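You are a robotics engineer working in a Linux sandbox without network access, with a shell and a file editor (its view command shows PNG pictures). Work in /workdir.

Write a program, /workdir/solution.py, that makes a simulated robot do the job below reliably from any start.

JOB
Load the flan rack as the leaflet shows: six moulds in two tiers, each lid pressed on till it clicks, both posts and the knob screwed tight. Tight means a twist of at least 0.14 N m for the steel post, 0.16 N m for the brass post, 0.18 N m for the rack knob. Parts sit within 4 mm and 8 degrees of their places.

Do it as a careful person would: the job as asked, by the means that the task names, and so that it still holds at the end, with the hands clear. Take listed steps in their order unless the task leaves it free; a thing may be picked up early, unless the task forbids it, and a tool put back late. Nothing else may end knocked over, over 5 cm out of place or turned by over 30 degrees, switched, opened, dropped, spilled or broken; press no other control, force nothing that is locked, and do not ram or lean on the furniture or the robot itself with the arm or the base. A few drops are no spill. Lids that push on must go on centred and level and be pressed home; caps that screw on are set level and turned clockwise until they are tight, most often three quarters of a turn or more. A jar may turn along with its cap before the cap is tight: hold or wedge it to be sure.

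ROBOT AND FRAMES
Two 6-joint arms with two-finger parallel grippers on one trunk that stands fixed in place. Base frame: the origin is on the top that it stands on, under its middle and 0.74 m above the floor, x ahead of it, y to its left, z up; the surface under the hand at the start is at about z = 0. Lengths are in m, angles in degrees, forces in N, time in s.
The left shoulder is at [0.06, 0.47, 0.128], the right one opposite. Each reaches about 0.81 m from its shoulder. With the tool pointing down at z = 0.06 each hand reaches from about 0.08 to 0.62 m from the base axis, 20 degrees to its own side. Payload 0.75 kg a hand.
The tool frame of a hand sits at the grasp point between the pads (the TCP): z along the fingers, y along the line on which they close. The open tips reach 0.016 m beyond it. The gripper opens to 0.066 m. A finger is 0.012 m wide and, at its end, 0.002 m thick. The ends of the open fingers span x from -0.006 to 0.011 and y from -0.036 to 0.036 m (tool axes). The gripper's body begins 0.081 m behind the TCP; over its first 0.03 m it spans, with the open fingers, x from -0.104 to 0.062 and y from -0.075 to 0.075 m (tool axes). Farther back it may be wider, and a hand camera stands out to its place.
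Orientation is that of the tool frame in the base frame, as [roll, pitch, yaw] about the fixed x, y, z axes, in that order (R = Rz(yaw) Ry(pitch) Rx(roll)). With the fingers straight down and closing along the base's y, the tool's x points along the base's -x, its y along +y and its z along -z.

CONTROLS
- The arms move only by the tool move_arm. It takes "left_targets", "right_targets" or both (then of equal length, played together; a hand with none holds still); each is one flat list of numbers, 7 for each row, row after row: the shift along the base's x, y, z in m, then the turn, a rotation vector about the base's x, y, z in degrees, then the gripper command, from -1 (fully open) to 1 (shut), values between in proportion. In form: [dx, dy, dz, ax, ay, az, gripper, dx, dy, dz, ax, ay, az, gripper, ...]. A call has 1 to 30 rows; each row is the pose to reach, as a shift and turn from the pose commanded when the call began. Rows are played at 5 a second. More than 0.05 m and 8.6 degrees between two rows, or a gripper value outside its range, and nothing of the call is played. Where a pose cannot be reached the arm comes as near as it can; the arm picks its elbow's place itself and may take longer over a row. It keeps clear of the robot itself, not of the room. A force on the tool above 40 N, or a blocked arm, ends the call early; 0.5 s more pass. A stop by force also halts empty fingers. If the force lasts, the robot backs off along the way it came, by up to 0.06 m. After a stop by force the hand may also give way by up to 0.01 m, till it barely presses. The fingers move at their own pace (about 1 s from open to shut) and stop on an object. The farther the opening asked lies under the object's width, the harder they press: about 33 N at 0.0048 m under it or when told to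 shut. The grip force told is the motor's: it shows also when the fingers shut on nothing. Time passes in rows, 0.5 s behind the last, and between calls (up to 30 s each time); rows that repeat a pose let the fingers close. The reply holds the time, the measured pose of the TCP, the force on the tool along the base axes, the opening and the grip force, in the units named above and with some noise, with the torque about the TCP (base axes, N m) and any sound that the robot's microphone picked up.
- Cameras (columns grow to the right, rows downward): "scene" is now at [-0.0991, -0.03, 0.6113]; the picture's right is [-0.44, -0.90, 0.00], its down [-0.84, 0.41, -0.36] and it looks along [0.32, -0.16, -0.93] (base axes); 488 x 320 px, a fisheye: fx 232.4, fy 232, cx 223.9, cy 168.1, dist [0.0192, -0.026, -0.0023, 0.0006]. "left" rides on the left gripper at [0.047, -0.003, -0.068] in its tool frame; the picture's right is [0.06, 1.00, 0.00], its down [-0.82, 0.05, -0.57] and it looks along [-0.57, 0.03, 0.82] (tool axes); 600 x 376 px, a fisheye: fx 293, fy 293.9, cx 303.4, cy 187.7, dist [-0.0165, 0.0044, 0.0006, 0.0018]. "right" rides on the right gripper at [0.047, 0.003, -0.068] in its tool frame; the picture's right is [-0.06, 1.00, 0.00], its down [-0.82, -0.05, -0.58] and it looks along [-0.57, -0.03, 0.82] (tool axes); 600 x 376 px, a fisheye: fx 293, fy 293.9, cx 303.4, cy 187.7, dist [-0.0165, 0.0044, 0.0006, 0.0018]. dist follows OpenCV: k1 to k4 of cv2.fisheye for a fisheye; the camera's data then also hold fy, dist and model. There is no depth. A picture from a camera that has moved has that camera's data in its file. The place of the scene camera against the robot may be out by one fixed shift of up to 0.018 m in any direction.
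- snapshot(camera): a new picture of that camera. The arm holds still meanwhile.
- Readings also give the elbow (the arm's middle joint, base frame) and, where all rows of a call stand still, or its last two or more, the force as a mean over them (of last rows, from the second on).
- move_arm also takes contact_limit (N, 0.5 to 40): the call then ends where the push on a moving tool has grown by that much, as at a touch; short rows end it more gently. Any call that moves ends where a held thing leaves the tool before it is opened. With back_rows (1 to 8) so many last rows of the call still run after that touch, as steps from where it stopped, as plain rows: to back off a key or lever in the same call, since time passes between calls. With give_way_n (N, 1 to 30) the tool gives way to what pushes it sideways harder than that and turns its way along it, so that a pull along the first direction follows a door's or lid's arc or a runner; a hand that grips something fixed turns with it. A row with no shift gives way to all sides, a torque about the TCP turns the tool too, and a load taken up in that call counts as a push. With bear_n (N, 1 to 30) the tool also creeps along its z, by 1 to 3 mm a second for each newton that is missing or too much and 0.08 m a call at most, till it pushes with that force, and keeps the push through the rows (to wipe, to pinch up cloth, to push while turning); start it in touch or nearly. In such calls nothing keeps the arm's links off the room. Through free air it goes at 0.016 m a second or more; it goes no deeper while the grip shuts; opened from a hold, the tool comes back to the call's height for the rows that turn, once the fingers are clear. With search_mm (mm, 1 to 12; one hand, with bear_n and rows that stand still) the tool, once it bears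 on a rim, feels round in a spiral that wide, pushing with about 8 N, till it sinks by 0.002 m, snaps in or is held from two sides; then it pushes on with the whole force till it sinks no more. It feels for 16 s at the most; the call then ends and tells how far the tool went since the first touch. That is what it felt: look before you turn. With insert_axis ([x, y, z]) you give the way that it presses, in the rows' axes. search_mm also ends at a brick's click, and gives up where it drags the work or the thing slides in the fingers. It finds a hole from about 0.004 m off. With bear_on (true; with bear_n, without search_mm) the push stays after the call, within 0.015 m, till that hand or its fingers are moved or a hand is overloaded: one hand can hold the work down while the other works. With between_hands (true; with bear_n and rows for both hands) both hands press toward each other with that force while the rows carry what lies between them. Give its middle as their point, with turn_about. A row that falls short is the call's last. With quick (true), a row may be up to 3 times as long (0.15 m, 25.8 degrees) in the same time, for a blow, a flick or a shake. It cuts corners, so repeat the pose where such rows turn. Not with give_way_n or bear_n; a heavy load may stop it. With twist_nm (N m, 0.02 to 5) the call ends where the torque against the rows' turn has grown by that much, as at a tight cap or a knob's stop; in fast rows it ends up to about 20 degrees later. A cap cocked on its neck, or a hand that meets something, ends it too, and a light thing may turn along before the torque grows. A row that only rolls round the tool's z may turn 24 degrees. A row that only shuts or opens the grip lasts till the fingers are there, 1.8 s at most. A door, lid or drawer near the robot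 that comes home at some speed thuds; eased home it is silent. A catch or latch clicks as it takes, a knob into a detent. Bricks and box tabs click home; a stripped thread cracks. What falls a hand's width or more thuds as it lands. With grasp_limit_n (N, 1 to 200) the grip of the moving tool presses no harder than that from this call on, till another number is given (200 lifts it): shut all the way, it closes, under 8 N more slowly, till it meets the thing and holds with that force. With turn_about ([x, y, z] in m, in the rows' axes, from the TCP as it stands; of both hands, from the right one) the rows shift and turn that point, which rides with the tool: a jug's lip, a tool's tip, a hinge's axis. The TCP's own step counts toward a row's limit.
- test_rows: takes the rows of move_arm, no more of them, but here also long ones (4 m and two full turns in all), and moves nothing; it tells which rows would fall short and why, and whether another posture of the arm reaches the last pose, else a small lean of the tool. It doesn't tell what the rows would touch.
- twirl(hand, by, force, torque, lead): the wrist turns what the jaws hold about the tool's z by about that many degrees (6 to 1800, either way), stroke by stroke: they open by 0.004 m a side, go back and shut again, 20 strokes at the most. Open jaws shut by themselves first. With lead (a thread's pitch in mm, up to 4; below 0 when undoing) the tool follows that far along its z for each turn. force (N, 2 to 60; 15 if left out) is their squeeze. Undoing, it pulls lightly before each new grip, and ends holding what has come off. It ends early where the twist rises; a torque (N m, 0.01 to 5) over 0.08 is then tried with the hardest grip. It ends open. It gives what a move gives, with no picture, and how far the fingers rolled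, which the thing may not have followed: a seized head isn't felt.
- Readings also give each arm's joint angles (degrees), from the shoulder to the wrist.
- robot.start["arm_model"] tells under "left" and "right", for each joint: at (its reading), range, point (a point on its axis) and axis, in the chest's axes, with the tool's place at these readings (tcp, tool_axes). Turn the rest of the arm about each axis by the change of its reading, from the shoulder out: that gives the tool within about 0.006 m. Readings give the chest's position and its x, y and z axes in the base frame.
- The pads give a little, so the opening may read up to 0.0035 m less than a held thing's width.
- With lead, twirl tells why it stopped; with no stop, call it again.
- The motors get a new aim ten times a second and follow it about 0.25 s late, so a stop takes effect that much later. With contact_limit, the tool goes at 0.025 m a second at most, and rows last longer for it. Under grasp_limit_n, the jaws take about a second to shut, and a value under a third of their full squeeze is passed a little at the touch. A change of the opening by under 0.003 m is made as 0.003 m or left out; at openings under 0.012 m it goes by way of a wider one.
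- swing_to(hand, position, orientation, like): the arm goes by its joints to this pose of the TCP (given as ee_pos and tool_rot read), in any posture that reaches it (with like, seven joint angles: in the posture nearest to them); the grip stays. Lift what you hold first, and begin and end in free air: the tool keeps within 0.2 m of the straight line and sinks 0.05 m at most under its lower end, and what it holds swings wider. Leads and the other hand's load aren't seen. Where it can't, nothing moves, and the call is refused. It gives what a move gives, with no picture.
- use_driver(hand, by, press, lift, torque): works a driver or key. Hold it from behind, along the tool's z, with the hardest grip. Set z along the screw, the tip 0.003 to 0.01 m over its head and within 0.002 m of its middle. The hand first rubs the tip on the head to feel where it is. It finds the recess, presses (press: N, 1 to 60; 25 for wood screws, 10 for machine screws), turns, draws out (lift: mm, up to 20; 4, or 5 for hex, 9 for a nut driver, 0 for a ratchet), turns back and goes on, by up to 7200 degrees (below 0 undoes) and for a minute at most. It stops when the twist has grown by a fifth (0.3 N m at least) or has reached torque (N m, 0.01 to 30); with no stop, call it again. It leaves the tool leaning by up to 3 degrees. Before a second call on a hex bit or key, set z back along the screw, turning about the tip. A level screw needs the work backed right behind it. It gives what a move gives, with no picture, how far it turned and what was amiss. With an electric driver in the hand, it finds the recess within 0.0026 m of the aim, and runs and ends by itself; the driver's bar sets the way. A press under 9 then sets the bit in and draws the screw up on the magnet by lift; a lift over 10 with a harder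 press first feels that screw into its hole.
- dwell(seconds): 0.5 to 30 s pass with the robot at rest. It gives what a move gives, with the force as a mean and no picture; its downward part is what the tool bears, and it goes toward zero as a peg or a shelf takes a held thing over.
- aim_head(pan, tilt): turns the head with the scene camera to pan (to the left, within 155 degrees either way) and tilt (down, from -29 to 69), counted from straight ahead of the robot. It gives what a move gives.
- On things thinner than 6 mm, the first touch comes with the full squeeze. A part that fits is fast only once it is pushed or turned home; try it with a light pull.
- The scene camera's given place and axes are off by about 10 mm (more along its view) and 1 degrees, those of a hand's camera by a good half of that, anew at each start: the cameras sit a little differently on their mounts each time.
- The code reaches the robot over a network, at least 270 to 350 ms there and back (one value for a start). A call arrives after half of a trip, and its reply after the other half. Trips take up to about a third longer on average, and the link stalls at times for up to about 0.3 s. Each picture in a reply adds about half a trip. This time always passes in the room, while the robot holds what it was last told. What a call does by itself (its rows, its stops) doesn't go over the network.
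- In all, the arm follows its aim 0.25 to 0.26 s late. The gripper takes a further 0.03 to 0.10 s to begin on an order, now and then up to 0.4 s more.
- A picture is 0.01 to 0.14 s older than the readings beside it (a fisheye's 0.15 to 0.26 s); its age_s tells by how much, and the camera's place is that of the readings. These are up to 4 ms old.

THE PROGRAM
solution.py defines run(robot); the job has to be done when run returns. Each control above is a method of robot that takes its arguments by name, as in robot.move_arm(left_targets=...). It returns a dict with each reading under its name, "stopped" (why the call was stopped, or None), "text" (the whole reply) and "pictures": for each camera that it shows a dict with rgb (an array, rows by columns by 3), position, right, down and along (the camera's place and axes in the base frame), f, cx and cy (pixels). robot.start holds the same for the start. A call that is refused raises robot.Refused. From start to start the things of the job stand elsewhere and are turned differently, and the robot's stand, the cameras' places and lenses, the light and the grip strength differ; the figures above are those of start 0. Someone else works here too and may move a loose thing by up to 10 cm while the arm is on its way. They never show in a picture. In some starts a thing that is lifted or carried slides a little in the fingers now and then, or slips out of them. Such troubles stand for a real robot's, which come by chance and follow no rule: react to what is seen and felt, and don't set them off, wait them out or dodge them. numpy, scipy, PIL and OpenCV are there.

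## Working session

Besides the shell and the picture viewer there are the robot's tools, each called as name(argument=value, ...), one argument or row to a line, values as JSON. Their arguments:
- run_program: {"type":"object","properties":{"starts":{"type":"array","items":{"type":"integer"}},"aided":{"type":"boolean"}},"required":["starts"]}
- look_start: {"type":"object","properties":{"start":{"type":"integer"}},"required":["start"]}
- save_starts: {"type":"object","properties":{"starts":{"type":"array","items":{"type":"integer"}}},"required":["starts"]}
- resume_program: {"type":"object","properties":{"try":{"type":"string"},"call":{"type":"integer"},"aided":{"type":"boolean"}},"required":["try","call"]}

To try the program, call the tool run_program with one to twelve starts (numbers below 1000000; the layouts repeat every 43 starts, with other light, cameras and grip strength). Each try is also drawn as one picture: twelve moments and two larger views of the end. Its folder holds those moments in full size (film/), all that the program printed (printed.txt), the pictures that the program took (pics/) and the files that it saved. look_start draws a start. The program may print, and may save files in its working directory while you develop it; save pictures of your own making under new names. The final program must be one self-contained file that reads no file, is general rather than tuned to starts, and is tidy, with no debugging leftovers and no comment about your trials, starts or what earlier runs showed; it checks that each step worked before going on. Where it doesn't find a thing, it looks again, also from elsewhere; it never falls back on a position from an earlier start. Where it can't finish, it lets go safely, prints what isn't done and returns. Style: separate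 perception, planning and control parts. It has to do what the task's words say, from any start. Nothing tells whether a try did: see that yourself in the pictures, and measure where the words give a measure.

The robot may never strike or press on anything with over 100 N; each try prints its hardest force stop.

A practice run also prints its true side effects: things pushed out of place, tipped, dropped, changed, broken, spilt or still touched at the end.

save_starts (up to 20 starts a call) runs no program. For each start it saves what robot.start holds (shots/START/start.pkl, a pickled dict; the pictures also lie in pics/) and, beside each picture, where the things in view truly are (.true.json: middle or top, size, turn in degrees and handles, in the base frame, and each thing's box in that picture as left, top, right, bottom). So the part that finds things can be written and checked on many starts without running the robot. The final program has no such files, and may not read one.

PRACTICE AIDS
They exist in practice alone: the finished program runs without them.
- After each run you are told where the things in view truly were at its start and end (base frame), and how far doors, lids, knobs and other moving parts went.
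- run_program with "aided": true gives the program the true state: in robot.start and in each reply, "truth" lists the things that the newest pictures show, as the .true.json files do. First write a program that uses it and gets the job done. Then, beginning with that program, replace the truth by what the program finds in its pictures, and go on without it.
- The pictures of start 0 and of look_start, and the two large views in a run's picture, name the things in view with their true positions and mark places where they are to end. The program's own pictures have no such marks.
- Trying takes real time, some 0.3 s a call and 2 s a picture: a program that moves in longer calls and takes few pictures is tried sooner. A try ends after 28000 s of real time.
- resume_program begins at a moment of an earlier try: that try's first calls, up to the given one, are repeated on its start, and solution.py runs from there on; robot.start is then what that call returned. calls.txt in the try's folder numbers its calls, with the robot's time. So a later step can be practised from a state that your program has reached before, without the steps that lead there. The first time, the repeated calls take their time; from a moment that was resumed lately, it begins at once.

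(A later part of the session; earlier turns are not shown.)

```bash
cd /workdir && sed -n 420,540p src/g_job.py && cat dev/harness.py
```

```text
    # ---------------------------------------------------------------- screwing
    def start_thread(self, arm, thing):
        """Turn the part about its own axis, however it sits in the fingers, so that its thread takes."""
        start, arm.held = inverse(thing.pose) @ arm.tool, None
        turns = np.arange(6 * DEG, min(arm.roll_left(1), 150 * DEG), 6 * DEG)
        arm.follow([turned(thing.pose, -turn) @ start for turn in turns], touching=True)

    def over_thread(self, arm, thing, height):
        """Bring the open fingers upright round the part that is being screwed on."""
        kind = thing.kind
        if arm.grips(kind):
            arm.open(kind.width + THREAD_PLAY)
            yaw = tool_yaw(arm.tool)
        else:
            yaw = arm.kin.azimuth(thing.position)
            arm.aim_fingers(kind.width + THREAD_PLAY)
            self.travel(arm, raised(upright(thing.position) @ grasp_of(kind, yaw, 0), height + kind.clear))
            self.see_thread(arm, thing, height)
        arm.move(raised(upright(thing.position) @ grasp_of(kind, yaw, 0), height), 5 * MM)

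    def see_thread(self, arm, thing, height):
        """Look at the part that is being screwed on; gives its height over its seat."""
        fit = sight(arm.look(), thing.kind, raised(thing.pose, height), tilt=DEG)
        if fit.support < SURE:
            raise Trouble('the %s does not show on its stud' % thing.kind.name)
        shift = (apply(fit.pose, thing.kind.tips * UP) - thing.position) * [1, 1, 0]
        self.rack.move_to(pose(shift) @ self.rack.base.pose)
        return fit.pose[2, 3] - thing.position[2]

    def regrip(self, arm, thing, height, squeeze):
        """Roll the open fingers back and take the part on the wrist's axis; gives its height over its seat."""
        for share in (1 / 3, 1 / 2, 1):
            arm.roll(-share * arm.roll_left(-1))
            arm.idle_twists.append(-arm.twist)
        height = self.see_thread(arm, thing, height)
        arm.centre(raised(upright(thing.position) @ grasp_of(thing.kind, tool_yaw(arm.tool), 0), height))
        arm.shut(squeeze)
        if not arm.grips(thing.kind):
            raise Trouble('the fingers have not got the %s' % thing.kind.name)
        return height

    def tighten(self):
        """Screw the last part down, stroke by stroke, till it bears its twist."""
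        arm, thing = self.slack, self.rack.parts[-1]
        kind, height, squeeze = thing.kind, thing.kind.rest, thing.kind.squeeze
        self.over_thread(arm, thing, height)
        for _ in range(12):
            height = self.regrip(arm, thing, height, squeeze)
            twist = arm.wind(max(part.twist for part in LEAFLET) + TWIST_MARGIN, (60 if height > 2 * MM else 20) * DEG)
            if twist > kind.twist + TWIST_MARGIN:
                self.release(arm, thing)
                self.slack = None
                return
            arm.open(kind.width + THREAD_PLAY)
            if twist > 0:
                squeeze *= 1.25
        raise Trouble('the %s does not come tight' % kind.name)

    # ---------------------------------------------------------------- the whole
    def clear_hands(self):
        """Put down what is held and bring the hands up."""
        for arm in self.arms:
            if arm.held and arm.grips(arm.held.kind):
                self.rise(arm)
                self.lay_down(arm)
            if arm.grip > 0.99:
                arm.open(min(arm.gap + 14 * MM, FULL_GAP))
            self.rise(arm)

    def rise(self, arm):
        if not arm.aim_known:
            arm.relax()
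        lift = lift_needed(arm.tool[None], arm.points(), self.obstacles(), 15 * MM)[0]
        if lift > 0:
            arm.move(raised(arm.tool, lift), 10 * MM)

    def undone(self):
        placed = len(self.rack.parts) - 1 if self.rack else 0
        tighten = ['tighten the ' + self.rack.parts[-1].kind.name] if self.slack else []
        return tighten + ['put on a ' + kind.name for kind in LEAFLET[placed:]]

    def step(self):
        if self.rack is None:
            self.prepare()
        elif self.slack:
            self.tighten()
        else:
            self.add(LEAFLET[len(self.rack.parts) - 1])

    def work(self):
        """Go step by step. After any trouble, clear the hands and look over the table before trying again."""
        failures, in_order = 0, True
        for arm in self.arms:
            arm.relax()
        while self.undone() and failures < ATTEMPTS:
            before = len(self.undone())
            try:
                if not in_order:
                    self.clear_hands()
                    if self.rack:
                        self.survey()
                self.step()
                failures, in_order = failures if len(self.undone()) == before else 0, True
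            except Trouble as trouble:
                print('Trouble: %s.' % trouble)
                failures, in_order = failures + 1, False
        try:
            self.clear_hands()
            for arm in self.arms:
                self.park(arm)
        except Trouble as trouble:
            print('Trouble: %s.' % trouble)


def run(robot):
    job = Job(robot)
    job.work()
    for doubt in job.doubts:
        print('Not sure: %s.' % doubt)
    print('Not done: %s.' % ', '.join(job.undone()) if job.undone() else 'The rack is loaded.')


# ---- dev harness ----
import pickle, traceback, os, time, re, builtins
LOGF = TRACE = None
def _load(run):
    out = []
    with open('/workdir/runs/%s/log.pkl' % run, 'rb') as f:
        while True:
            try: x = pickle.load(f)
            except Exception: break
            out.append(x)
    files = sorted((f for f in os.listdir('/workdir/runs/%s/pics' % run) if f.endswith('.png') and not f.startswith('000')), key=lambda f: int(f.split('_')[0]))
    shots = [p for x in out if x['kind'] == 'call' for p in ((x.get('r') or {}).get('pictures') or {}).values() if 'path' not in p]
    for p, f in zip(shots[::-1], files[::-1]): p['path'] = '/workdir/runs/%s/pics/%s' % (run, f)
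    return out
def _unpack(r):
    if not r.get('pictures'): return r
    return dict(r, pictures={k: p if 'rgb' in p else dict(p, rgb=cv2.imread(p['path'])[..., ::-1]) for k, p in r['pictures'].items()})
def note(kind, **kw):
    if kind == 'call' and kw.get('r') and kw['r'].get('pictures'):
        kw['r'] = dict(kw['r'], pictures={k: {a: b for a, b in p.items() if a != 'rgb'} for k, p in kw['r']['pictures'].items()})
    if LOGF: pickle.dump(dict(kind=kind, **kw), LOGF); LOGF.flush()
def say(*a):
    if TRACE:
        builtins.print('#%d' % REC.n, *['%.2f' % x if isinstance(x, (float, np.floating)) else x for x in a], file=TRACE, flush=True)
def print(*a):
    say('!!', *a); builtins.print('#%d' % REC.n, *[str(x)[:150] for x in a])
    _TROUBLES.append(a)
    if len(_TROUBLES) > 4: raise RuntimeError('enough')
_TROUBLES = []
_PLAIN = re.compile(r"^(t|(left|right)_[a-z_ ]+|chest \w+|head pan, tilt|(left|right) joints allow.*?):")
class Recorder:
    def __init__(s, robot, past=(), start=None):
        s.robot, s.past, s.n, s.truth, s.t = robot, list(past), 0, [], 0
        s.start = start or robot.start
        s.Refused = getattr(robot, 'Refused', Exception)
        note('start', r=s.start, n=0)
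    def __getattr__(s, name):
        def call(**kw):
            s.n += 1
            if s.past:
                l = s.past.pop(0)
                assert l['name'] == name, ('replay differs', s.n, l['name'], name)
                if l.get('refused'):
                    note('call', name=name, kw=kw, refused=l['refused'], n=s.n); raise s.Refused(l['refused'])
                r = _unpack(l['r'])
            else:
                try: r = getattr(s.robot, name)(**kw)
                except s.Refused as e:
                    note('call', name=name, kw=kw, refused=str(e), n=s.n); say('   REFUSED', name, str(e)[:300]); raise
            ex = [l for l in r['text'].split('\n') if l.strip() and not _PLAIN.match(l)] if name != 'snapshot' else []
            if ex: say('     >', name, ' | '.join(ex)[:400])
            note('call', name=name, kw=kw, r=r, n=s.n); s.last = r; s.t = r.get('t', s.t)
            if r.get('truth'): s.truth = r['truth']
            return r
        return call
_fit_edges, _LASTFIT = fit_edges, [None]
def fit_edges(picture, model, guess, sigma, reaches, covered=None):
    f = _fit_edges(picture, model, guess, sigma, reaches, covered); _LASTFIT[0] = (model, covered, f); return f
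def _traced(name, guess_of):
    inner = globals()[name]
    def outer(picture, *a, **kw):
        f = inner(picture, *a, **kw); model, covered, _ = _LASTFIT[0]
        P = np.vstack([apply(f.pose, e.points) for e in model(apply(inverse(f.pose), picture.pose[:3, 3]))])
        if covered: P = P[~covered(P)]
        label, guess = guess_of(*a, **kw); d = step_between(guess, f.pose)
        note('fit', n=REC.n, name=name + ' ' + label, fit=tuple(f), guess=guess, cam=picture.pose.copy(), shot=getattr(picture, 'shot', None), pixels=picture.project(P).astype(np.float32), hand=(picture.camera, picture.joints, picture.gap), tool=getattr(picture, 'tool', None), blockers=[x for x in list(a) + list(kw.values()) if isinstance(x, list)], parts=[(t.kind.name, t.pose.copy()) for t in JOB[0].rack.parts])
        say('    ', name, label, 'shot', getattr(picture, 'shot', None), 'sup', f.support, f.matches, 'd', d[:3] / MM, d[3:] / DEG)
        return f
    globals()[name] = outer
_traced('sight', lambda kind, guess, *a, **k: (kind.name, guess))
_traced('sight_held', lambda kind, tool, hold: (kind.name, tool @ hold))
_traced('sight_rack', lambda rack, *a, **k: ('rack', rack.base.pose))
def _after(cls, name, fn, before=None):
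    inner = getattr(cls, name)
    def outer(self, *a, **kw):
        if before: before(self, *a, **kw)
        r = inner(self, *a, **kw)
        if fn: fn(self, r, *a, **kw)
        return r
    setattr(cls, name, outer)
_TRUE = {'mould': 'flan mould', 'lid': 'mould lid', 'shelf': 'rack shelf', 'cover': 'rack cover', 'steel post': 'steel post', 'base': 'flan rack base'}
def _true(thing):
    T = [t for t in REC.truth if t['name'] == _TRUE.get(thing.kind.name)]
    return min(T, key=lambda t: np.linalg.norm(np.r_[t['centre'][:2], t['foot_top_z'][0]] - thing.position), default=None)
def _true_text(job, thing):
    t, b = _true(thing), _true(job.rack.base)
    if not t: return ''
    s = 'true %s z %.1f tilt %s yaw %s' % (np.array(t['centre'][:2]) / MM, t['foot_top_z'][0] / MM, t['tilt'], t['yaw'])
    if b and job.rack.bears(thing):
        d = np.array(t['centre'][:2]) - b['centre'][:2]
        s += ' r %.1f ang %.1f dyaw %.1f base %s %s' % (np.hypot(*d) / MM, wrap(np.arctan2(d[1], d[0]) - (b['yaw'] + 30) * DEG, 120 * DEG) / DEG, wrap((t['yaw'] - b['yaw']) * DEG, thing.kind.period or 7) / DEG, np.array(b['centre'][:2]) / MM, b['yaw'])
    return s
def _move_text(m): return '%s %s at %s lean %.0f yaw %.0f cost %.0f' % (m.arm.side, m.thing.kind.name, m.thing.position / MM, tilt_of(-m.grasp) / DEG, tool_yaw(m.thing.pose @ m.grasp) / DEG, m.cost)
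JOB = []
_after(Job, 'work', None, JOB.append)
_after(Arm, 'look', lambda s, p: (setattr(p, 'shot', REC.n), setattr(p, 'tool', s.tool)))
def _settled(s, r, target, point=TIP, way=UP, **k):
    d = apply(s.tool, point) - apply(target, point)
    say('     settle n', REC.n - s.__dict__.pop('_n0'), (d - way * d[2])[:2] / MM, 'z', d[2] / MM, 'tilt', step_between(target, s.tool)[3:5] / DEG, 'elbow %.0f' % (s.q[2] / DEG))
    s._dip = (target, way)
def _dipped(s, r, point, rise):
    target, way = s._dip; d = apply(s.tool, point) - apply(target, point)
    say('     dip', rise / MM, (d - way * d[2])[:2] / MM, 'z', d[2] / MM)
_after(Arm, 'settle', _settled, lambda s, *a, **k: setattr(s, '_n0', REC.n))
_after(Arm, 'dip', _dipped)
_after(Arm, 'shut', lambda s, r, *a: say('     shut gap', s.gap / MM, 'N', s.squeeze))
_after(Arm, 'roll', lambda s, r, angle: say('       roll %.0f twist' % (angle / DEG), s.twist, 'F', np.array(REC.last[s.side + '_contact_force'])))
_after(Arm, 'press', lambda s, r, force, *a, **k: say('     press', force, k, 'z', s.tool[2, 3] / MM))
class _P(pickle.Pickler):
    def persistent_id(s, o): return ('kind', o.name) if isinstance(o, Kind) else ('robot', 0) if isinstance(o, Recorder) else None
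class _U(pickle.Unpickler):
    def persistent_load(s, i): return REC if i[0] == 'robot' else next(k for k in list(STOCK) + [BASE] if k.name == i[1])
def _plain(job):
    things = job.loose + (job.rack.parts if job.rack else [])
    return dict(things=[t.__dict__ for t in things], nloose=len(job.loose), level=job.rack.level, ground=job.ground.__dict__, slack=job.slack and job.slack.side,
                rest={k: v for k, v in job.__dict__.items() if k not in ('arms', 'rack', 'ground', 'slack', 'loose')},
                arms=[{k: v for k, v in a.__dict__.items() if k not in ('kin', 'held', 'robot')} for a in job.arms])
def _restore(job, d):
    things = [Thing(t['kind'], t['pose']) for t in d['things']]
    for t, x in zip(things, d['things']): t.__dict__.update(x)
    job.loose, parts = things[:d['nloose']], things[d['nloose']:]
    job.rack = Rack(parts[0]); job.rack.parts, job.rack.level = parts, d['level']
    job.ground = Ground.__new__(Ground); job.ground.__dict__.update(d['ground']); job.__dict__.update(d['rest'])
    for a, x in zip(job.arms, d['arms']): a.__dict__.update(x)
    job.slack = next((a for a in job.arms if a.side == d['slack']), None)
def _step(s):
    say('=== t %.0f cpu %.0f' % (REC.t, time.process_time()), s.undone()[0], len(s.undone()))
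    if s.rack:
        import gzip
        with gzip.open('state_%d.pkl' % REC.n, 'wb') as f: _P(f).dump(_plain(s))
_after(Job, 'step', None, _step)
_after(Job, 'preview', lambda s, r, move, seat: say('  preview seat shift', step_between(seat, s.rack.seat(move.thing.kind))[:3] / MM))
_after(Job, 'sink', lambda s, r, arm, kind, tool: say('  lowered', step_between(tool, arm.tool)[:3] / MM, arm.sounds, _rel(arm, kind)),
       lambda s, arm, kind, tool: kind is LID and say('  before', step_between(tool, arm.tool)[:3] / MM, _rel(arm, kind)))
_after(Job, 'on_stud', lambda s, r, arm, seat: say('  on stud', r, (inverse(s.rack.base.pose @ seat) @ arm.tool @ arm.hold)[:3, 3] / MM, _true_text(s, Thing(arm.held.kind, arm.tool @ arm.hold))))
_after(Job, 'press_home', lambda s, r, arm: say('  pressed', _rel(arm, LID)))
_after(Arm, 'wind', lambda s, r, *a: say('   wound', r, 'idle', np.mean(s.idle_twists)))
def _rel(arm, kind):
    if kind is not LID: return str()
    p = apply(arm.tool, TIP); near = lambda name: min([t for t in REC.truth if t['name'] == name], key=lambda t: np.hypot(*(np.array(t['centre']) - p)[:2]) + abs(t['foot_top_z'][1] - p[2]), default=None)
    a, b = near('mould lid'), near('flan mould')
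    return 'lid-mould %s z %.0f tilt %s/%s' % ((np.array(a['centre']) - b['centre'])[:2] / MM, (a['foot_top_z'][0] - b['foot_top_z'][0]) / MM, a['tilt'], b['tilt']) if a and b else str()
_after(Job, 'choose', lambda s, r, kind, target: say('  choose', _move_text(r[0]), 'spot', None if r[1] is None else r[1][:2, 3] / MM, 'seat', target[:3, 3] / MM))
_after(Job, 'take', lambda s, r, *a: say('  took', _move_text(r), _true_text(s, r.thing)))
_after(Job, 'inspect', lambda s, r, move, seat: say('  placed', _true_text(s, move.thing)))
_after(Job, 'regrip', lambda s, r, arm, thing, h, sq: say('   regrip h', r / MM, 'N', sq, _true_text(s, thing), '| plate', _true_text(s, [p for p in s.rack.parts if p.kind.period][-1])))
_after(Job, 'note_stock', lambda s, r, p: (say('  stock', '; '.join('%s %s' % (t.kind.name, (t.position / MM).round()) for t in s.loose), 'base', s.rack.base.position / MM, yaw_of(s.rack.base.pose) / DEG, 'offsets', *[a.offsets / DEG for a in s.arms]), note('stock', n=REC.n, ground=s.ground.__dict__, loose=[(t.kind.name, t.pose) for t in s.loose])))
np.set_printoptions(precision=1, suppress=True, linewidth=200, sign=' ')
_job = run
def run(robot):
    global REC, LOGF, TRACE
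    cv2.setNumThreads(1)
    LOGF, TRACE = open('log.pkl', 'wb'), open('trace.txt', 'w')
    start = None
    if RESUME:
        start = pickle.load(open('/workdir/runs/%s/log.pkl' % RESUME[0], 'rb'))['r']
    REC = Recorder(robot, (), start)
    if RESUME:
        import gzip
        REC.n = RESUME[1]; init = Job.__init__
        def resumed(job, robot):
            init(job, robot); _restore(job, _U(gzip.open('/workdir/runs/%s/state_%d.pkl' % RESUME)).load())
        Job.__init__ = resumed
    try: _job(REC)
    except Exception: say(traceback.format_exc()); builtins.print(traceback.format_exc()[-600:])
    finally:
        say('end t %.0f cpu %.0f' % (REC.t, time.process_time())); LOGF.close(); TRACE.close()
```

```bash
cd /workdir && cat src/a_geometry.py src/e_plan.py
```

```text
"""Load the flan rack: two tiers of three lidded moulds, two posts, shelf, cover and knob.

The file has five parts: geometry, perception, planning, control and the job itself.
Poses are 4 x 4 matrices in the robot's base frame; lengths are in m, angles in rad.
"""
from collections import namedtuple
from functools import partial
from itertools import product

import cv2
import numpy as np
from scipy.ndimage import gaussian_filter1d, maximum_filter1d
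from scipy.optimize import least_squares
from scipy.spatial.transform import Rotation

# ======================================================================================
# Geometry
# ======================================================================================
MM = 0.001
DEG = np.pi / 180
UP = np.array([0.0, 0.0, 1.0])


class Trouble(Exception):
    """A step did not work."""


def rot(vector):
    return cv2.Rodrigues(np.array(vector, float))[0]


def rotvec(matrix):
    return Rotation.from_matrix(matrix).as_rotvec()


def pose(position=(0, 0, 0), rotation=None):
    frame = np.eye(4)
    frame[:3, 3] = position
    if rotation is not None:
        frame[:3, :3] = rotation
    return frame


def inverse(frame):
    return pose(-frame[:3, :3].T @ frame[:3, 3], frame[:3, :3].T)


def apply(frame, points):
    return np.asarray(points) @ frame[:3, :3].T + frame[:3, 3]


def nudged(frame, step):
    """The frame shifted by step[:3] and turned about its own origin by step[3:]."""
    return pose(frame[:3, 3] + step[:3], rot(step[3:]) @ frame[:3, :3])


def step_between(start, end):
    return np.r_[end[:3, 3] - start[:3, 3], rotvec(end[:3, :3] @ start[:3, :3].T)]


def raised(frame, height):
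    return pose(frame[:3, 3] + height * UP, frame[:3, :3])


def upright(position, yaw=0.0):
    return pose(position, rot(yaw * UP))


def yaw_of(frame):
    return np.arctan2(frame[1, 0] - frame[0, 1], frame[0, 0] + frame[1, 1])


def tilt_of(frame):
    return np.arccos(np.clip(frame[2, 2], -1, 1))


def wrap(angle, period=2 * np.pi):
    return (angle + period / 2) % period - period / 2


def heading(angle):
    return np.stack([np.cos(angle), np.sin(angle), 0 * angle], -1)


def flat_distance(a, b):
    return np.hypot(a[0] - b[0], a[1] - b[1])


def span(half, step):
    count = int(round(half / step))
    return np.arange(-count, count + 1) * step


def turned(frame, yaw):
    """The frame turned about its own z."""
    return frame @ upright((0, 0, 0), yaw)


def tool_rotation(yaw, lean=0.0):
    """Fingers down, the camera looking toward yaw, the tips leaning that way by lean."""
    return rot(yaw * UP) @ rot([0, -lean, 0]) @ np.diag([-1.0, 1.0, -1.0])


def tool_yaw(tool):
    return yaw_of(tool[:3, :3] @ tool_rotation(0))


class Kinematics:
    """The six moving joints of one arm, from the robot's own arm model.

    swing and spin tell which way the first joint turns about the vertical, and the last about the tool's z.
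    """

    JOINTS = [0, 1, 3, 4, 5, 6]
    STRAIGHTEST = 14 * DEG

    def __init__(self, model, chest):
        def pick(key):
            return np.array(model[key], float)[self.JOINTS]
        self.home = pick('at') * DEG
        self.points = pick('point') + chest
        self.axes = pick('axis') / np.linalg.norm(pick('axis'), axis=1)[:, None]
        self.low, self.high = pick('range').T * DEG
        axes = Rotation.from_matrix(np.array(model['tool_axes']).T).as_matrix()
        self.tool = pose(np.array(model['tcp']) + chest, axes)
        self.axes[5] = axes[:, 2] * np.sign(self.axes[5] @ axes[:, 2])
        self.points[5] = self.tool[:3, 3]
        self.shoulder = self.points[1]
        self.swing, self.spin = np.sign(self.axes[0, 2]), np.sign(self.axes[5] @ axes[:, 2])
        self.wrist = np.r_[apply(inverse(self.tool), self.points[4]), 1]
        self.longest = self.stretch(self.forward(np.r_[self.home[:2], self.STRAIGHTEST, self.home[3:]]))

    def chain(self, q):
        """The tool's pose and its Jacobian."""
        turn, shift, points, axes = np.eye(3), np.zeros(3), [], []
        for axis, point, angle in zip(self.axes, self.points, q - self.home):
            points.append(turn @ point + shift)
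            axes.append(turn @ axis)
            turn = turn @ rot(axis * angle)
            shift = points[-1] - turn @ point
        tool = pose(shift, turn) @ self.tool
        return tool, np.vstack([np.cross(axes, tool[:3, 3] - points).T, np.array(axes).T])

    def forward(self, q):
        return self.chain(q)[0]

    def stretch(self, tools):
        """How far from the shoulder the wrist is at these tool poses."""
        return np.linalg.norm((tools @ self.wrist)[..., :3] - self.shoulder, axis=-1)

    def azimuth(self, point):
        return np.arctan2(point[1] - self.shoulder[1], point[0] - self.shoulder[0])

    def roll(self, tool):
        """How far the camera looks away from the direction in which the arm reaches."""
        return wrap(tool_yaw(tool) - self.azimuth(tool @ self.wrist))

    def solve(self, target, seed):
        """Joint angles near the seed that give this pose, or None."""
        q = np.array(seed, float)
        for _ in range(25):
            tool, jacobian = self.chain(q)
            error = step_between(tool, target)
            if np.abs(error).max() < 1e-6:
                return q
            change = np.linalg.solve(jacobian.T @ jacobian + 1e-7 * np.eye(6), jacobian.T @ error)
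            q += change * min(1.0, 0.5 / np.abs(change).max())
        return None


# ======================================================================================
# Planning
# ======================================================================================
# Obstacles are upright cylinders, one to a row: x, y, radius, top, and how much they count.
# A Move is the way in which one arm takes a thing to a target: grasp is the tool's pose in the
# thing's frame, and turn is by how much the thing ends turned against the target's frame.
Move = namedtuple('Move', 'cost arm thing grasp turn')
COMFORT = 13 * MM
HOVER = 14 * MM
STAGING_COST, SHUNNING_COST = 45, 200
TRUNK = np.array([[0, 0, TRUNK_RADIUS + 5 * MM, 1.0, 1]])


def part_obstacles(things):
    return np.array([[*frame[:2, 3], radius, frame[2, 3] + top, 1]
                     for frame, radius, _, top in solids_of(things)]).reshape(-1, 5)


def ground_obstacles(ground):
    """Foreign things are of unknown height: they are taken to rise steeply from their outline."""
    depth, places = depth_in(ground.foreign)[::8, ::8], TABLE.points[::8, ::8]
    keep = (depth > 6 * MM) & (depth < 0.16) & (flat_distance(places.T, (0, 0)).T > TRUNK_RADIUS + 40 * MM)
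    rows = np.ones(keep.sum())
    return np.vstack([TRUNK, np.c_[places[keep][:, :2], 9 * MM * rows, np.maximum(1.75 * depth[keep], 0.11), 0.1 * rows]])


def hand_points(gap):
    """Points on the underside of the fingers, the gripper's body, its outrigger and its camera."""
    points = []
    for side in (1, -1):
        front, back, outer_back, outer_front = finger_corners(gap, side, np.arange(0, 97, 8) * MM)
        points += [front, back, *np.linspace(outer_back, outer_front, 4)]
    for first, last, half, z in ((-40, 40, 75, -81), (-110, -50, 35, -95), (34, 64, 17, -62)):
        xs, ys = np.linspace(first, last, (last - first) // 14 + 2), np.linspace(-half, half, half // 7 + 2)
        points.append(np.array(list(product(xs, ys, [z]))) * MM)
    return np.vstack(points)


def load_points(kind, hold):
    return apply(hold, np.vstack([radius * heading(np.arange(0, 2 * np.pi, 12 * MM / max(radius, 15 * MM))) + low * UP
                                  for radius, low, _ in kind.solids]))


def spacings(tools, points, obstacles, margin):
    """For each pose, point and nearby obstacle: how far beside and how far above it the point is."""
    at = (points @ tools[:, :3, :3].transpose(0, 2, 1) + tools[:, None, :3, 3]).astype(np.float32)
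    away = np.linalg.norm(tools[:, None, :2, 3] - obstacles[:, :2], axis=2).min(0) - obstacles[:, 2]
    near = obstacles[(away < 0.16) & (obstacles[:, 3] + margin > at[..., 2].min())].astype(np.float32)
    beside = np.hypot(at[..., 0, None] - near[:, 0], at[..., 1, None] - near[:, 1]) - near[:, 2]
    return beside, at[..., 2, None] - near[:, 3], near[:, 4]


def lift_needed(tools, points, obstacles, margin):
    beside, above, _ = spacings(tools, points, obstacles, margin + 5 * MM)
    return np.where(beside < margin, margin + 5 * MM - above, 0).max((1, 2), initial=0)


def pose_costs(kin, tools, points, obstacles, rise):
    """How awkward it is to work at each pose: crowded, stretched or twisted; infinite if out of reach."""
    spare = kin.longest - np.maximum(kin.stretch(tools), kin.stretch(pose(rise * UP) @ tools))
    rolls = np.abs([kin.roll(tool) for tool in tools])
    wrists = (tools @ kin.wrist)[:, :2] - kin.shoulder[:2]
    nearest = np.clip(-wrists @ kin.shoulder[:2] / (wrists ** 2).sum(1), 0, 1)[:, None] * wrists + kin.shoulder[:2]
    usable = (spare > 2 * MM) & (rolls < 150 * DEG) & (np.linalg.norm(nearest, axis=1) > TRUNK_RADIUS + 50 * MM)
    costs = np.where(usable, 0.1 * (np.maximum(22 * MM - spare, 0) / MM) ** 2 + (rolls / (30 * DEG)) ** 2, np.inf)
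    if usable.any():
        beside, above, weights = spacings(tools[usable], points, obstacles, COMFORT)
        costs[usable] += (np.maximum(COMFORT - np.maximum(beside, above).min(1), 0) / MM) ** 2 @ weights
    return costs


def resemblance(tools, others):
    """For each pose, how many of the others are much like it."""
    others = np.reshape(others, (-1, 4, 4))
    near = np.linalg.norm(tools[:, None, :3, 3] - others[:, :3, 3], axis=2) < 20 * MM
    return (near & (np.einsum('aij,bij->ab', tools[:, :3, :3], others[:, :3, :3]) > 1 + 2 * np.cos(25 * DEG))).sum(1)


def grasp_of(kind, yaw, lean):
    """The tool's pose in the part's frame. What is to be screwed is taken on the wrist's axis."""
    rotation, tip = tool_rotation(yaw, lean), TIP * [not kind.twist, 1, 1]
    return pose((kind.tips + 6 * MM * abs(np.sin(lean))) * UP - rotation @ tip, rotation)


def plan_move(arm, thing, target, obstacles, into_seat):
    """The least awkward way for this arm to take the thing to the target; None if there is none."""
    kind, yaws = thing.kind, np.arange(36) * 10 * DEG
    points, alike = hand_points(kind.opening), max(round(kind.period / (10 * DEG)), 1)
    rise = max(kind.clear, kind.entry + 6 * MM if into_seat else 0)
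    most = 0 if into_seat and kind.twist else kind.lean
    best = None
    for lean in sorted(span(most, 4 * DEG), key=abs):
        extra = abs(lean) / DEG * (3 if lean > 0 else 4)
        if lean < -16.1 * DEG or (best and extra >= best.cost):
            continue
        grasps = np.array([grasp_of(kind, yaw, lean) for yaw in yaws])
        take, put = (pose_costs(arm.kin, frame @ grasps, points, obstacles, height).reshape(-1, alike)
                     for frame, height in ((thing.pose, kind.clear + 15 * MM), (target, rise)))
        take += SHUNNING_COST * resemblance(thing.pose @ grasps, arm.shunned).reshape(-1, alike)
        costs = take.min(0) + put.min(0) + extra
        k = costs.argmin()
        if costs[k] < (best.cost if best else np.inf):
            taken, laid = take[:, k].argmin() * alike + k, put[:, k].argmin() * alike + k
            best = Move(costs[k], arm, thing, grasps[taken], yaws[laid] - yaws[taken])
    return best


def cheapest(moves):
    return min(filter(None, moves), key=lambda move: move.cost, default=None)


def free_spots(ground, things, kind, shoulders, count=6):
    """Roomy places on the bare table, as near to all these shoulders as may be."""
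    room = depth_in(ground.wood) + 20 * MM
    for x, y, radius, top, _ in np.vstack([TRUNK, part_obstacles(things)]):
        room = np.minimum(room, TABLE.distances((x, y)) - radius - min(top, 0.15) / 4)
    farthest = np.max([TABLE.distances(shoulder) for shoulder in shoulders], axis=0)
    usable = (depth_in(ground.wood) > kind.radius + 8 * MM) & (room > kind.radius + 5 * MM)
    return peaks(usable * (1 + np.minimum(room, 0.075) - np.maximum(farthest - 0.53, 0)), TABLE, 30 * MM, count, 0)


def viewpoint(kin, thing, tool, obstacles):
    """A pose from which the camera sees the thing well, turned like the given one if it can be."""
    kind, azimuth = thing.kind, kin.azimuth(thing.position)
    ahead = TIP + [-0.25 * kind.radius, 0, max(35 * MM, 1.25 * kind.radius)]
    for rotation in [tool[:3, :3]] + [tool_rotation(azimuth, lean * DEG) for lean in range(0, 50, 8)]:
        view = pose(thing.position + kind.height * UP - rotation @ ahead, rotation)
        view = raised(view, lift_needed(view[None], hand_points(FULL_GAP), obstacles, 6 * MM)[0])
        if kin.stretch(view) < kin.longest - 3 * MM and abs(kin.roll(view)) < 160 * DEG:
            return view
    raise Trouble('there is no place from which to see the %s' % kind.name)


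def between(kin, start, end, pace, bulge=0.0, split=1):
    """Poses one row apart from start to end, easing off at the end; split divides each row.

    The hand turns the way round that the wrist allows; bulge bends the way to the left.
    """
    turn = kin.roll(end) - kin.roll(start) + wrap(kin.azimuth(end @ kin.wrist) - kin.azimuth(start @ kin.wrist))
    shift = end[:3, 3] - start[:3, 3]
    rest = rotvec(rot(-turn * UP) @ end[:3, :3] @ start[:3, :3].T)
    side = np.cross(UP, shift) / (np.hypot(*shift[:2]) + 1e-9)
    count = int(np.ceil(max(np.hypot(np.linalg.norm(shift), np.pi * bulge) / pace,
                            np.hypot(turn / 6.5, np.linalg.norm(rest) / 5) / DEG, 1e-3)))
    parts = np.r_[np.arange(count), [count - 0.4, count - 0.1] if count > 1 else [], count] / count
    parts = np.interp(np.arange((len(parts) - 1) * split + 1) / split, np.arange(len(parts)), parts)
    return np.array([pose(start[:3, 3] + part * shift + bulge * np.sin(np.pi * part) * side,
                          rot(part * turn * UP) @ rot(part * rest) @ start[:3, :3]) for part in parts])


def route(kin, start, goal, points, obstacles, pace=28 * MM):
    """Poses that lead up, over or round the obstacles as low as may be, and down to the goal."""
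    bulges = (0, 0.05, -0.05, 0.1, -0.1, 0.15, -0.15) if flat_distance(start[:3, 3], goal[:3, 3]) > 0.06 else (0,)
    for margin in (15 * MM, 9 * MM, 4 * MM, MM):
        best, best_cost = None, np.inf
        for bulge in bulges:
            if 2 * abs(bulge) > best_cost:
                break
            fine = between(kin, start, goal, pace, bulge, split=3)
            lifts = lift_needed(fine, points, obstacles, margin)
            tools, rows = fine[::3], np.arange(len(fine[::3]))
            needs = tools[:, 2, 3] + maximum_filter1d(lifts, 5)[::3]
            heights = (needs - pace * np.abs(rows[:, None] - rows)).max(1)
            heights = np.minimum(np.maximum.accumulate(heights), np.maximum.accumulate(heights[::-1])[::-1])
            cost = 2 * abs(bulge) + 4 * (heights.max() - tools[:, 2, 3].max())
            tools[:, 2, 3] = heights
            if cost < best_cost and kin.stretch(tools).max() < kin.longest:
                best, best_cost = tools, cost
        if best is not None:
            return [*between(kin, start, best[0], pace)[1:], *best[1:], *between(kin, best[-1], goal, pace)[1:]]
    raise Trouble('there is no way past the things on the table')


def overview_poses(kin, variant):
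    """Poses from which a hand's camera sees its half of the table; each variant has others."""
    side = np.sign(kin.shoulder[1])
    shift, yaw = [((0, 0), 0), ((0.02, -0.03), -20), ((-0.01, 0.03), 20)][variant % 3]
    return [pose([x + shift[0], side * (y + shift[1]), 0.25], tool_rotation(side * yaw * DEG, lean * DEG))
            for x, y, lean in ((0.11, 0.31, -12), (0.21, 0.33, 0), (0.33, 0.33, 0), (0.42, 0.32, 8),
                               (0.37, 0.14, 12), (0.27, 0.13, 0), (0.17, 0.15, -8))]


def calibration_poses(kin, place):
    rotations = [tool_rotation(kin.azimuth(place) + yaw * DEG, lean * DEG)
                 for yaw, lean in ((0, 8), (70, 0), (0, -10), (-70, 0), (0, 20))]
    return [pose(place + BASE_TOP * UP - rotation @ [-25 * MM, 0, 0.13], rotation) for rotation in rotations]


def park_pose(kin):
    return pose([0.22, 0.37 * np.sign(kin.shoulder[1]), 0.24], tool_rotation(0))
```

```bash
cd /workdir && cat src/c_parts.py
```

```text
# ======================================================================================
# Perception: the parts (each in its own frame, with the origin in the middle of its foot)
# ======================================================================================
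PLATE_RADIUS = 90 * MM
RING_CIRCLE, HOLE_CIRCLE = 56 * MM, 70 * MM
BASE_TOP = 14 * MM
SHEET = 2 * MM
HUB_TOP = 14 * MM
STEEL_BODY, BRASS_BODY, STUD = 68 * MM, 57 * MM, 24 * MM
MOULD_TOP = 42 * MM
TRAY_FLOOR = 6 * MM
FULL_GAP = 66 * MM
TRUNK_RADIUS = 50 * MM


def arc(radius, height, eye, low=-np.inf, high=np.inf, channel='colour', sign=1, strength=0.03,
        count=48, centre=(0, 0)):
    """That part of a circle whose outside faces the eye by between low and high."""
    edges = circle_edges(radius, height, channel, sign, strength, count, centre)
    faces = facing(edges, eye)
    return only(edges, (faces > low) & (faces < high))


def flanks(radius, low, high, eye, count=12):
    """The two outlines of an upright cylinder."""
    spread = np.arccos(min(radius / np.hypot(eye[0], eye[1]), 1.0))
    sides = heading(np.arctan2(eye[1], eye[0]) + np.array([spread, -spread]))
    return [line_edges(radius * side + low * UP, radius * side + high * UP, side, 'colour', 1, 0.025,
                       count) for side in sides]


def ring_centres(top):
    return RING_CIRCLE * heading(np.arange(3) * 120 * DEG) + top * UP


def ring_edges(top, eye):
    walls = ((23.1, 0, -np.inf, -0.1, -1), (24.5, 6.8, -np.inf, -0.1, 1),
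             (26, 0, 0.3, np.inf, 1), (26, 6.8, 0.3, np.inf, -1))
    return [arc(radius * MM, top + height * MM, eye, low, high, 'shade', sign, 0.03, 40, centre)
            for centre in ring_centres(top) for radius, height, low, high, sign in walls]


def hub_edges(eye):
    return [arc(11 * MM, HUB_TOP, eye, strength=0.02, count=36),
            arc(3.5 * MM, HUB_TOP, eye, count=24)]


def base_edges(eye):
    return [arc(PLATE_RADIUS, BASE_TOP, eye, channel='warm', strength=0.02, count=120)
            ] + ring_edges(BASE_TOP, eye)


def ringed_edges(eye):
    return [arc(PLATE_RADIUS, SHEET, eye, count=120)] + ring_edges(SHEET, eye)


def shelf_edges(eye):
    holes = [arc(3.8 * MM, SHEET, eye, count=10, centre=radius * MM * way)
             for radius in (40, 57.8, 75.9) for way in heading(np.array([60, 180, 300]) * DEG)]
    return ringed_edges(eye) + hub_edges(eye) + holes


def hubbed_edges(eye):
    return [arc(PLATE_RADIUS, SHEET, eye, count=120)] + hub_edges(eye)


def cover_edges(eye):
    holes = [arc(4.2 * MM, SHEET, eye, low=0, channel='warm', sign=-1, strength=0.04, count=12, centre=centre)
             for centre in HOLE_CIRCLE * heading(np.arange(12) * 30 * DEG)]
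    return [arc(PLATE_RADIUS, SHEET, eye, channel='warm', strength=0.04, count=120)] + hub_edges(eye) + holes


def mould_edges(eye):
    return [arc(26.5 * MM, MOULD_TOP, eye, channel='yellow', sign=-1, strength=0.04, count=72)]


def close_mould_edges(eye):
    return [arc(26.4 * MM, MOULD_TOP, eye, low=-0.3, channel='yellow', sign=-1, strength=0.04, count=72),
            arc(26.8 * MM, MOULD_TOP, eye, high=0.1, strength=0.02, count=72),
            arc(24.7 * MM, 35.8 * MM, eye, high=-0.2, channel='shade', strength=0.015, count=72),
            arc(22 * MM, 0, eye, low=0.3)]


def lid_edges(eye):
    return [arc(29.8 * MM, 6 * MM, eye, high=0, channel='red', sign=-1, count=72),
            arc(29.8 * MM, 0, eye, low=0.02, channel='red', sign=-1, count=72),
            arc(8.6 * MM, 20.7 * MM, eye, channel='shade', sign=0, strength=0.02, count=30)]


def close_lid_edges(eye):
    return [arc(29.8 * MM, 6 * MM, eye, channel='red', sign=-1, count=72),
            arc(8.2 * MM, 21 * MM, eye, channel='shade', strength=0.012, count=30)]


def post_edges(radius, body, eye):
    shoulder = arc(radius, body, eye, count=40)
    stud = [(np.eye(4), 3 * MM, body, body + STUD)]
    return ([only(shoulder, ~behind(eye, shoulder.points, stud)), arc(radius, 0, eye, low=0.15, count=30),
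             arc(3 * MM, body + STUD - MM, eye, high=-0.1, count=20)]
            + flanks(radius, 0, body, eye, 20) + flanks(3 * MM, body, body + STUD, eye, 10))


def knob_edges(eye):
    return [arc(16.4 * MM, 25 * MM, eye, high=-0.05, channel='shade', count=60),
            arc(16.65 * MM, 15.4 * MM, eye, low=0.08, strength=0.02, count=60)]


class Kind:
    """A sort of part. Sizes are given in mm and degrees.

    solids are its cylinders (radius, from, to) and period the turn after which it looks the same.
    edges(eye) lists what shows of it, and held_edges(eye) what it is found by in the fingers.
    It is gripped where it is width wide, with the finger tips at the height tips, with squeeze N
    and the hand leaning by lean at most. It first meets its seat at the height entry over it, and
    sinks to the height rest; the next part sits on it at the height bears. twist is the torque
    in N m at which it is tight, if it is screwed on.
    """

    def __init__(self, name, solids, edges, held_edges=None, period=0, width=0, tips=0, squeeze=0, lean=0,
                 entry=0, rest=0, bears=0, twist=0):
        self.name, self.squeeze, self.twist = name, squeeze, twist
        self.edges, self.held_edges = edges, held_edges or edges
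        self.solids = [tuple(size * MM for size in solid) for solid in solids]
        self.width, self.tips, self.entry, self.rest, self.bears = np.array([width, tips, entry, rest, bears]) * MM
        self.period, self.lean = period * DEG, lean * DEG
        self.radius, self.height = max(solid[0] for solid in self.solids), self.solids[-1][2]
        self.opening = min(self.width + 18 * MM, FULL_GAP)
        self.clear = self.height - self.tips + 8 * MM


RINGED = Kind('ringed plate', [(90, 0, 2)], ringed_edges, period=120)
BASE = Kind('base', [(90, 0, 14), (3, 14, 26)], base_edges, period=120, bears=14)
SHELF = Kind('shelf', [(90, 0, 2), (11, 2, 14)], shelf_edges, hubbed_edges, period=120,
             width=22, tips=4, squeeze=30, lean=32, entry=24, bears=14)
COVER = Kind('cover', [(90, 0, 2), (11, 2, 14)], cover_edges, hubbed_edges, period=30,
             width=22, tips=4, squeeze=30, lean=32, entry=24, bears=14)
MOULD = Kind('mould', [(24, 0, 20), (27, 20, 42)], mould_edges, close_mould_edges,
             width=51, tips=22, squeeze=15, lean=16, entry=7, bears=36.8)
LID = Kind('lid', [(30, 0, 7), (8.7, 7, 21)], lid_edges, close_lid_edges,
           width=16, tips=9.5, squeeze=25, lean=16, entry=5, rest=2)
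STEEL = Kind('steel post', [(9.5, 0, 68), (3, 68, 92)], partial(post_edges, 9.17 * MM, STEEL_BODY),
             width=19, tips=48, squeeze=40, lean=12, entry=12, rest=4.5, bears=68, twist=0.14)
BRASS = Kind('brass post', [(9.5, 0, 57), (3, 57, 81)], partial(post_edges, 9.28 * MM, BRASS_BODY),
             width=19, tips=36, squeeze=40, lean=12, entry=10, rest=4, bears=57, twist=0.16)
KNOB = Kind('knob', [(11, 0, 15), (16.7, 15, 27)], knob_edges,
            width=33, tips=13, squeeze=20, lean=16, entry=10, rest=6.3, twist=0.18)
STOCK = {COVER: 1, SHELF: 1, MOULD: 6, LID: 6, BRASS: 1, KNOB: 1, STEEL: 1}


class Thing:
    """A part, where it was last seen, and its home: the place on the table to which it can go back.

    It is staged once one hand has put it ready for the other.
    """

    def __init__(self, of_kind, at):
        self.kind, self.pose, self.home, self.staged = of_kind, at, at, False

    @property
    def position(self):
        return self.pose[:3, 3]

    def solids(self):
        return [(self.pose,) + solid for solid in self.kind.solids]


class Rack:
    """The base and the parts that have been put on it, in their order."""

    def __init__(self, base):
        self.base, self.parts, self.level = base, [base], base.position[2]

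    def level_pose(self):
        return upright([*self.base.position[:2], self.level], yaw_of(self.base.pose))

    def move_to(self, base_pose):
        for part in self.parts[1:]:
            part.pose = base_pose @ inverse(self.base.pose) @ part.pose
        self.base.pose = base_pose

    def bears(self, thing):
        return flat_distance(thing.position, self.base.position) < PLATE_RADIUS

    def tier(self):
        """The uppermost plate and what stands on it, in the base's frame."""
        tier = self.parts[max(k for k, part in enumerate(self.parts) if part.kind.period):]
        return [Thing(part.kind, inverse(self.base.pose) @ part.pose) for part in tier]

    def open_mould(self):
        """The first mould without a lid, while the lids of a tier are put on."""
        return self.parts[-3]

    def seat(self, kind):
        """Where the next part belongs, in the base's frame. Of the free rings the farthest comes first."""
        tier = self.tier()
        if kind is MOULD:
            rings = [tier[0].pose @ pose(centre) for centre in ring_centres(tier[0].kind.solids[0][2])]
            free = [ring for ring in rings if all(flat_distance(ring[:3, 3], part.position) > 20 * MM for part in tier)]
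            return max(free, key=lambda ring: (self.base.pose @ ring)[0, 3])
        under = tier[-3] if kind is LID else tier[0] if kind.twist else next(p for p in tier if p.kind.twist)
        return pose(under.position + under.kind.bears * UP)

    def edges(self, eye):
        """The edges that show of the uppermost tier, in the base's frame."""
        tier, groups = self.tier(), {}
        for part in tier:
            others = solids_of(other for other in tier[1:] if other is not part)
            for edges in part.kind.edges(apply(inverse(part.pose), eye)):
                points, turn = apply(part.pose, edges.points), part.pose[:3, :3].T
                rows = np.hstack([points, edges.along @ turn, edges.outward @ turn])
                groups.setdefault(edges[3:], []).append(rows[~behind(eye, points, others)])
        return [Edges(*np.split(np.vstack(rows), 3, axis=1), *look) for look, rows in groups.items()]


def solids_of(things):
    return [solid for thing in things for solid in thing.solids()]


def behind(eye, points, solids, margin=1.2 * MM):
    """Which points have one of the cylinders between them and the eye."""
    hidden = np.zeros(len(points), bool)
    for frame, radius, low, high in solids:
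        start = apply(inverse(frame), eye)
        sight = apply(inverse(frame), points) - start
        crossings = (np.array([[low], [high]]) - start[2]) / np.where(sight[:, 2] == 0, 1e-9, sight[:, 2])
        enter, leave = np.clip(np.sort(crossings, axis=0), 0, 0.998)
        nearest = np.clip(-sight[:, :2] @ start[:2] / ((sight[:, :2] ** 2).sum(1) + 1e-12), enter, leave)
        miss = np.linalg.norm(start[:2] + nearest[:, None] * sight[:, :2], axis=1)
        hidden |= (leave > enter) & (miss < radius + margin)
    return hidden


# ======================================================================================
# Perception: the robot's own fingers
# ======================================================================================
TIP = np.array([2.5, 0, 16]) * MM


def finger_corners(gap, side, heights):
    """The four corners of a finger's cross-section, at these heights over its tip (tool frame)."""
    front, back = -1.42 * MM - 0.36 * heights, 8.53 * MM + 0.192 * heights
    inner, outer = gap / 2 + 0.1 * heights, gap / 2 + 1.68 * MM + 0.46 * heights
    return np.array([np.c_[x, side * y, TIP[2] - heights]
                     for x, y in ((front, inner), (back, inner), (back, outer), (front, outer))])


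def finger_edges(gap):
    edges = []
    for side in (1, -1):
        front, back, outer, _ = finger_corners(gap, side, np.array([0, 25, 40]) * MM)
        edges += [line_edges(back[0], front[0], [0, -side, 0], 'light', 1, 0.04, 10, 0.2),
                  line_edges(front[0], front[2], [0, -side, 0], 'light', 1, 0.04, 20, 0.06),
                  line_edges(outer[0], outer[1], [1, side, 0], 'light', 1, 0.04, 16, 0.06)]
    return edges


def hide_fingers(picture, tool, gap):
    mask = np.zeros(picture.hidden.shape, np.uint8)
    for side in (1, -1):
        outline = picture.project(apply(tool, finger_corners(gap, side, np.arange(0, 73, 8) * MM)))
        for k in range(outline.shape[1] - 1):
            hull = cv2.convexHull(outline[:, k:k + 2].reshape(-1, 2).round().astype(np.int32))
            cv2.fillConvexPoly(mask, hull, 1)
    picture.hidden = cv2.dilate(mask, np.ones((9, 9), np.uint8)).astype(np.float32)


def locate_fingers(picture, tool):
    picture.hidden[:] = 0
    edges = finger_edges(picture.gap)
    points, outward = (np.vstack([e[field] for e in edges]) for field in (0, 2))
    steps = np.arange(-15, 15.1, 1.5) * MM
    shifts = np.stack(np.meshgrid(steps, steps, steps), -1).reshape(-1, 1, 3)
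    outside, inside = (picture.sample(picture.channel('shade'),
                                      picture.project(apply(tool, points + shifts + side * outward)))
                       for side in (1.2 * MM, -1.2 * MM))
    best = shifts[np.clip(outside - inside, -1, 1).sum(1).argmax(), 0]
    return fit_edges(picture, lambda eye: edges, tool @ pose(best),
                     sigmas(10 * MM, 10 * MM, 0.7 * DEG, 0.7 * DEG), (6, 4, 2, 2))


def finger_mount(pictures, kin, offsets):
    """The camera's pose in the frame of the fingers, from a picture that shows them well."""
    best, mount = 0.5, None
    for picture in pictures:
        fit = locate_fingers(picture, kin.forward(picture.joints + offsets))
        if fit.support > best:
            best, mount = fit.support, inverse(fit.pose) @ picture.pose
        if best > 0.93:
            break
    if mount is None:
        raise Trouble('the fingers do not show')
    return mount
```

```bash
cd /workdir && ls runs | tail -12 && cat my/build.sh my/t.sh && sed -n 1,60p my/yaws.py && grep -n "===" runs/013_start3/trace.txt | head -60
```

```text
010_start0
010_start3
010_start5
010_start7
011_start12
011_start16
011_start3
011_start5
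012_start16
012_start3
013_start16
013_start3
# usage: build.sh [RUN CALL | final]
cd /workdir; cat src/[a-g]_*.py > my/core.py
if [ "$1" = final ]; then cp my/core.py solution.py
else ( cat my/core.py; if [ -n "$1" ]; then echo "RESUME = ('$1', $2)"; else echo "RESUME = None"; fi; cat dev/harness.py ) > solution.py; fi
python -c "import ast;ast.parse(open('solution.py').read())"; python -m pyflakes my/core.py 2>/dev/null
# t.sh RUN FROM TO : trace between two calls, rolls folded
awk -v a=$2 -v b=$3 '{n=substr($1,2)+0} n>=a&&n<=b' /workdir/runs/$1/trace.txt | awk '/ roll /{printf "%s%s/%s ", (r?"":"      "), $3,$5; r=1; next} {if(r)print ""; r=0; print}' | sed 's/  */ /g; s/\[ /[/g' | cut -c1-${4:-200}
import sys; sys.path.insert(0,'/workdir/my')
from v import *
L,C=load(sys.argv[1]); a,b=int(sys.argv[2]),int(sys.argv[3]); names=sys.argv[4].split(',') if len(sys.argv)>4 else ['flan rack base','rack shelf','steel post','rack cover']
last={}
for n,l in C.items():
    if not a<=n<=b or not l.get('r'): continue
    o=[]
    for t in l['r'].get('truth',[]):
        if t['name'] in names:
            v=(round(t['centre'][0]*1e3),round(t['centre'][1]*1e3),round(t['foot_top_z'][0]*1e3),t['tilt'],t['yaw'])
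            if t['name'] not in last or max(abs(np.subtract(v,last[t['name']])))>1: o.append('%s %s'%(t['name'][-5:],v)); last[t['name']]=v
    if o: print(n,l['name'][:4],{k:v for k,v in l['kw'].items() if k in('bear_n','search_mm')} or '',*o)
1:#2 === t 2 cpu 0 put on a mould 17
3:#53 === t 111 cpu 20 put on a mould 17
21:#86 === t 179 cpu 23 put on a mould 16
29:#118 === t 239 cpu 31 put on a mould 16
38:#136 === t 280 cpu 33 put on a mould 16
56:#161 === t 325 cpu 34 put on a mould 15
75:#187 === t 371 cpu 35 put on a lid 14
99:#218 === t 431 cpu 37 put on a lid 13
121:#250 === t 484 cpu 39 put on a lid 12
145:#283 === t 538 cpu 41 put on a steel post 11
154:#302 === t 575 cpu 43 put on a steel post 11
175:#331 === t 630 cpu 45 tighten the steel post 11
277:#455 === t 792 cpu 46 put on a shelf 10
286:#475 === t 837 cpu 51 put on a shelf 10
303:#501 === t 892 cpu 56 put on a brass post 9
351:#573 === t 1010 cpu 59 tighten the brass post 9
466:#708 === t 1178 cpu 60 put on a mould 8
475:#727 === t 1214 cpu 62 put on a mould 8
494:#752 === t 1261 cpu 63 put on a mould 7
503:#770 === t 1297 cpu 64 put on a mould 7
522:#796 === t 1345 cpu 66 put on a mould 6
559:#854 === t 1437 cpu 67 put on a lid 5
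583:#893 === t 1507 cpu 69 put on a lid 4
606:#923 === t 1559 cpu 71 put on a lid 3
630:#956 === t 1615 cpu 73 put on a cover 2
650:#992 === t 1678 cpu 75 put on a knob 1
683:#1043 === t 1759 cpu 76 tighten the knob 1
697:#1094 === t 1847 cpu 79 tighten the knob 1
713:#1145 === t 1938 cpu 82 tighten the knob 1
```

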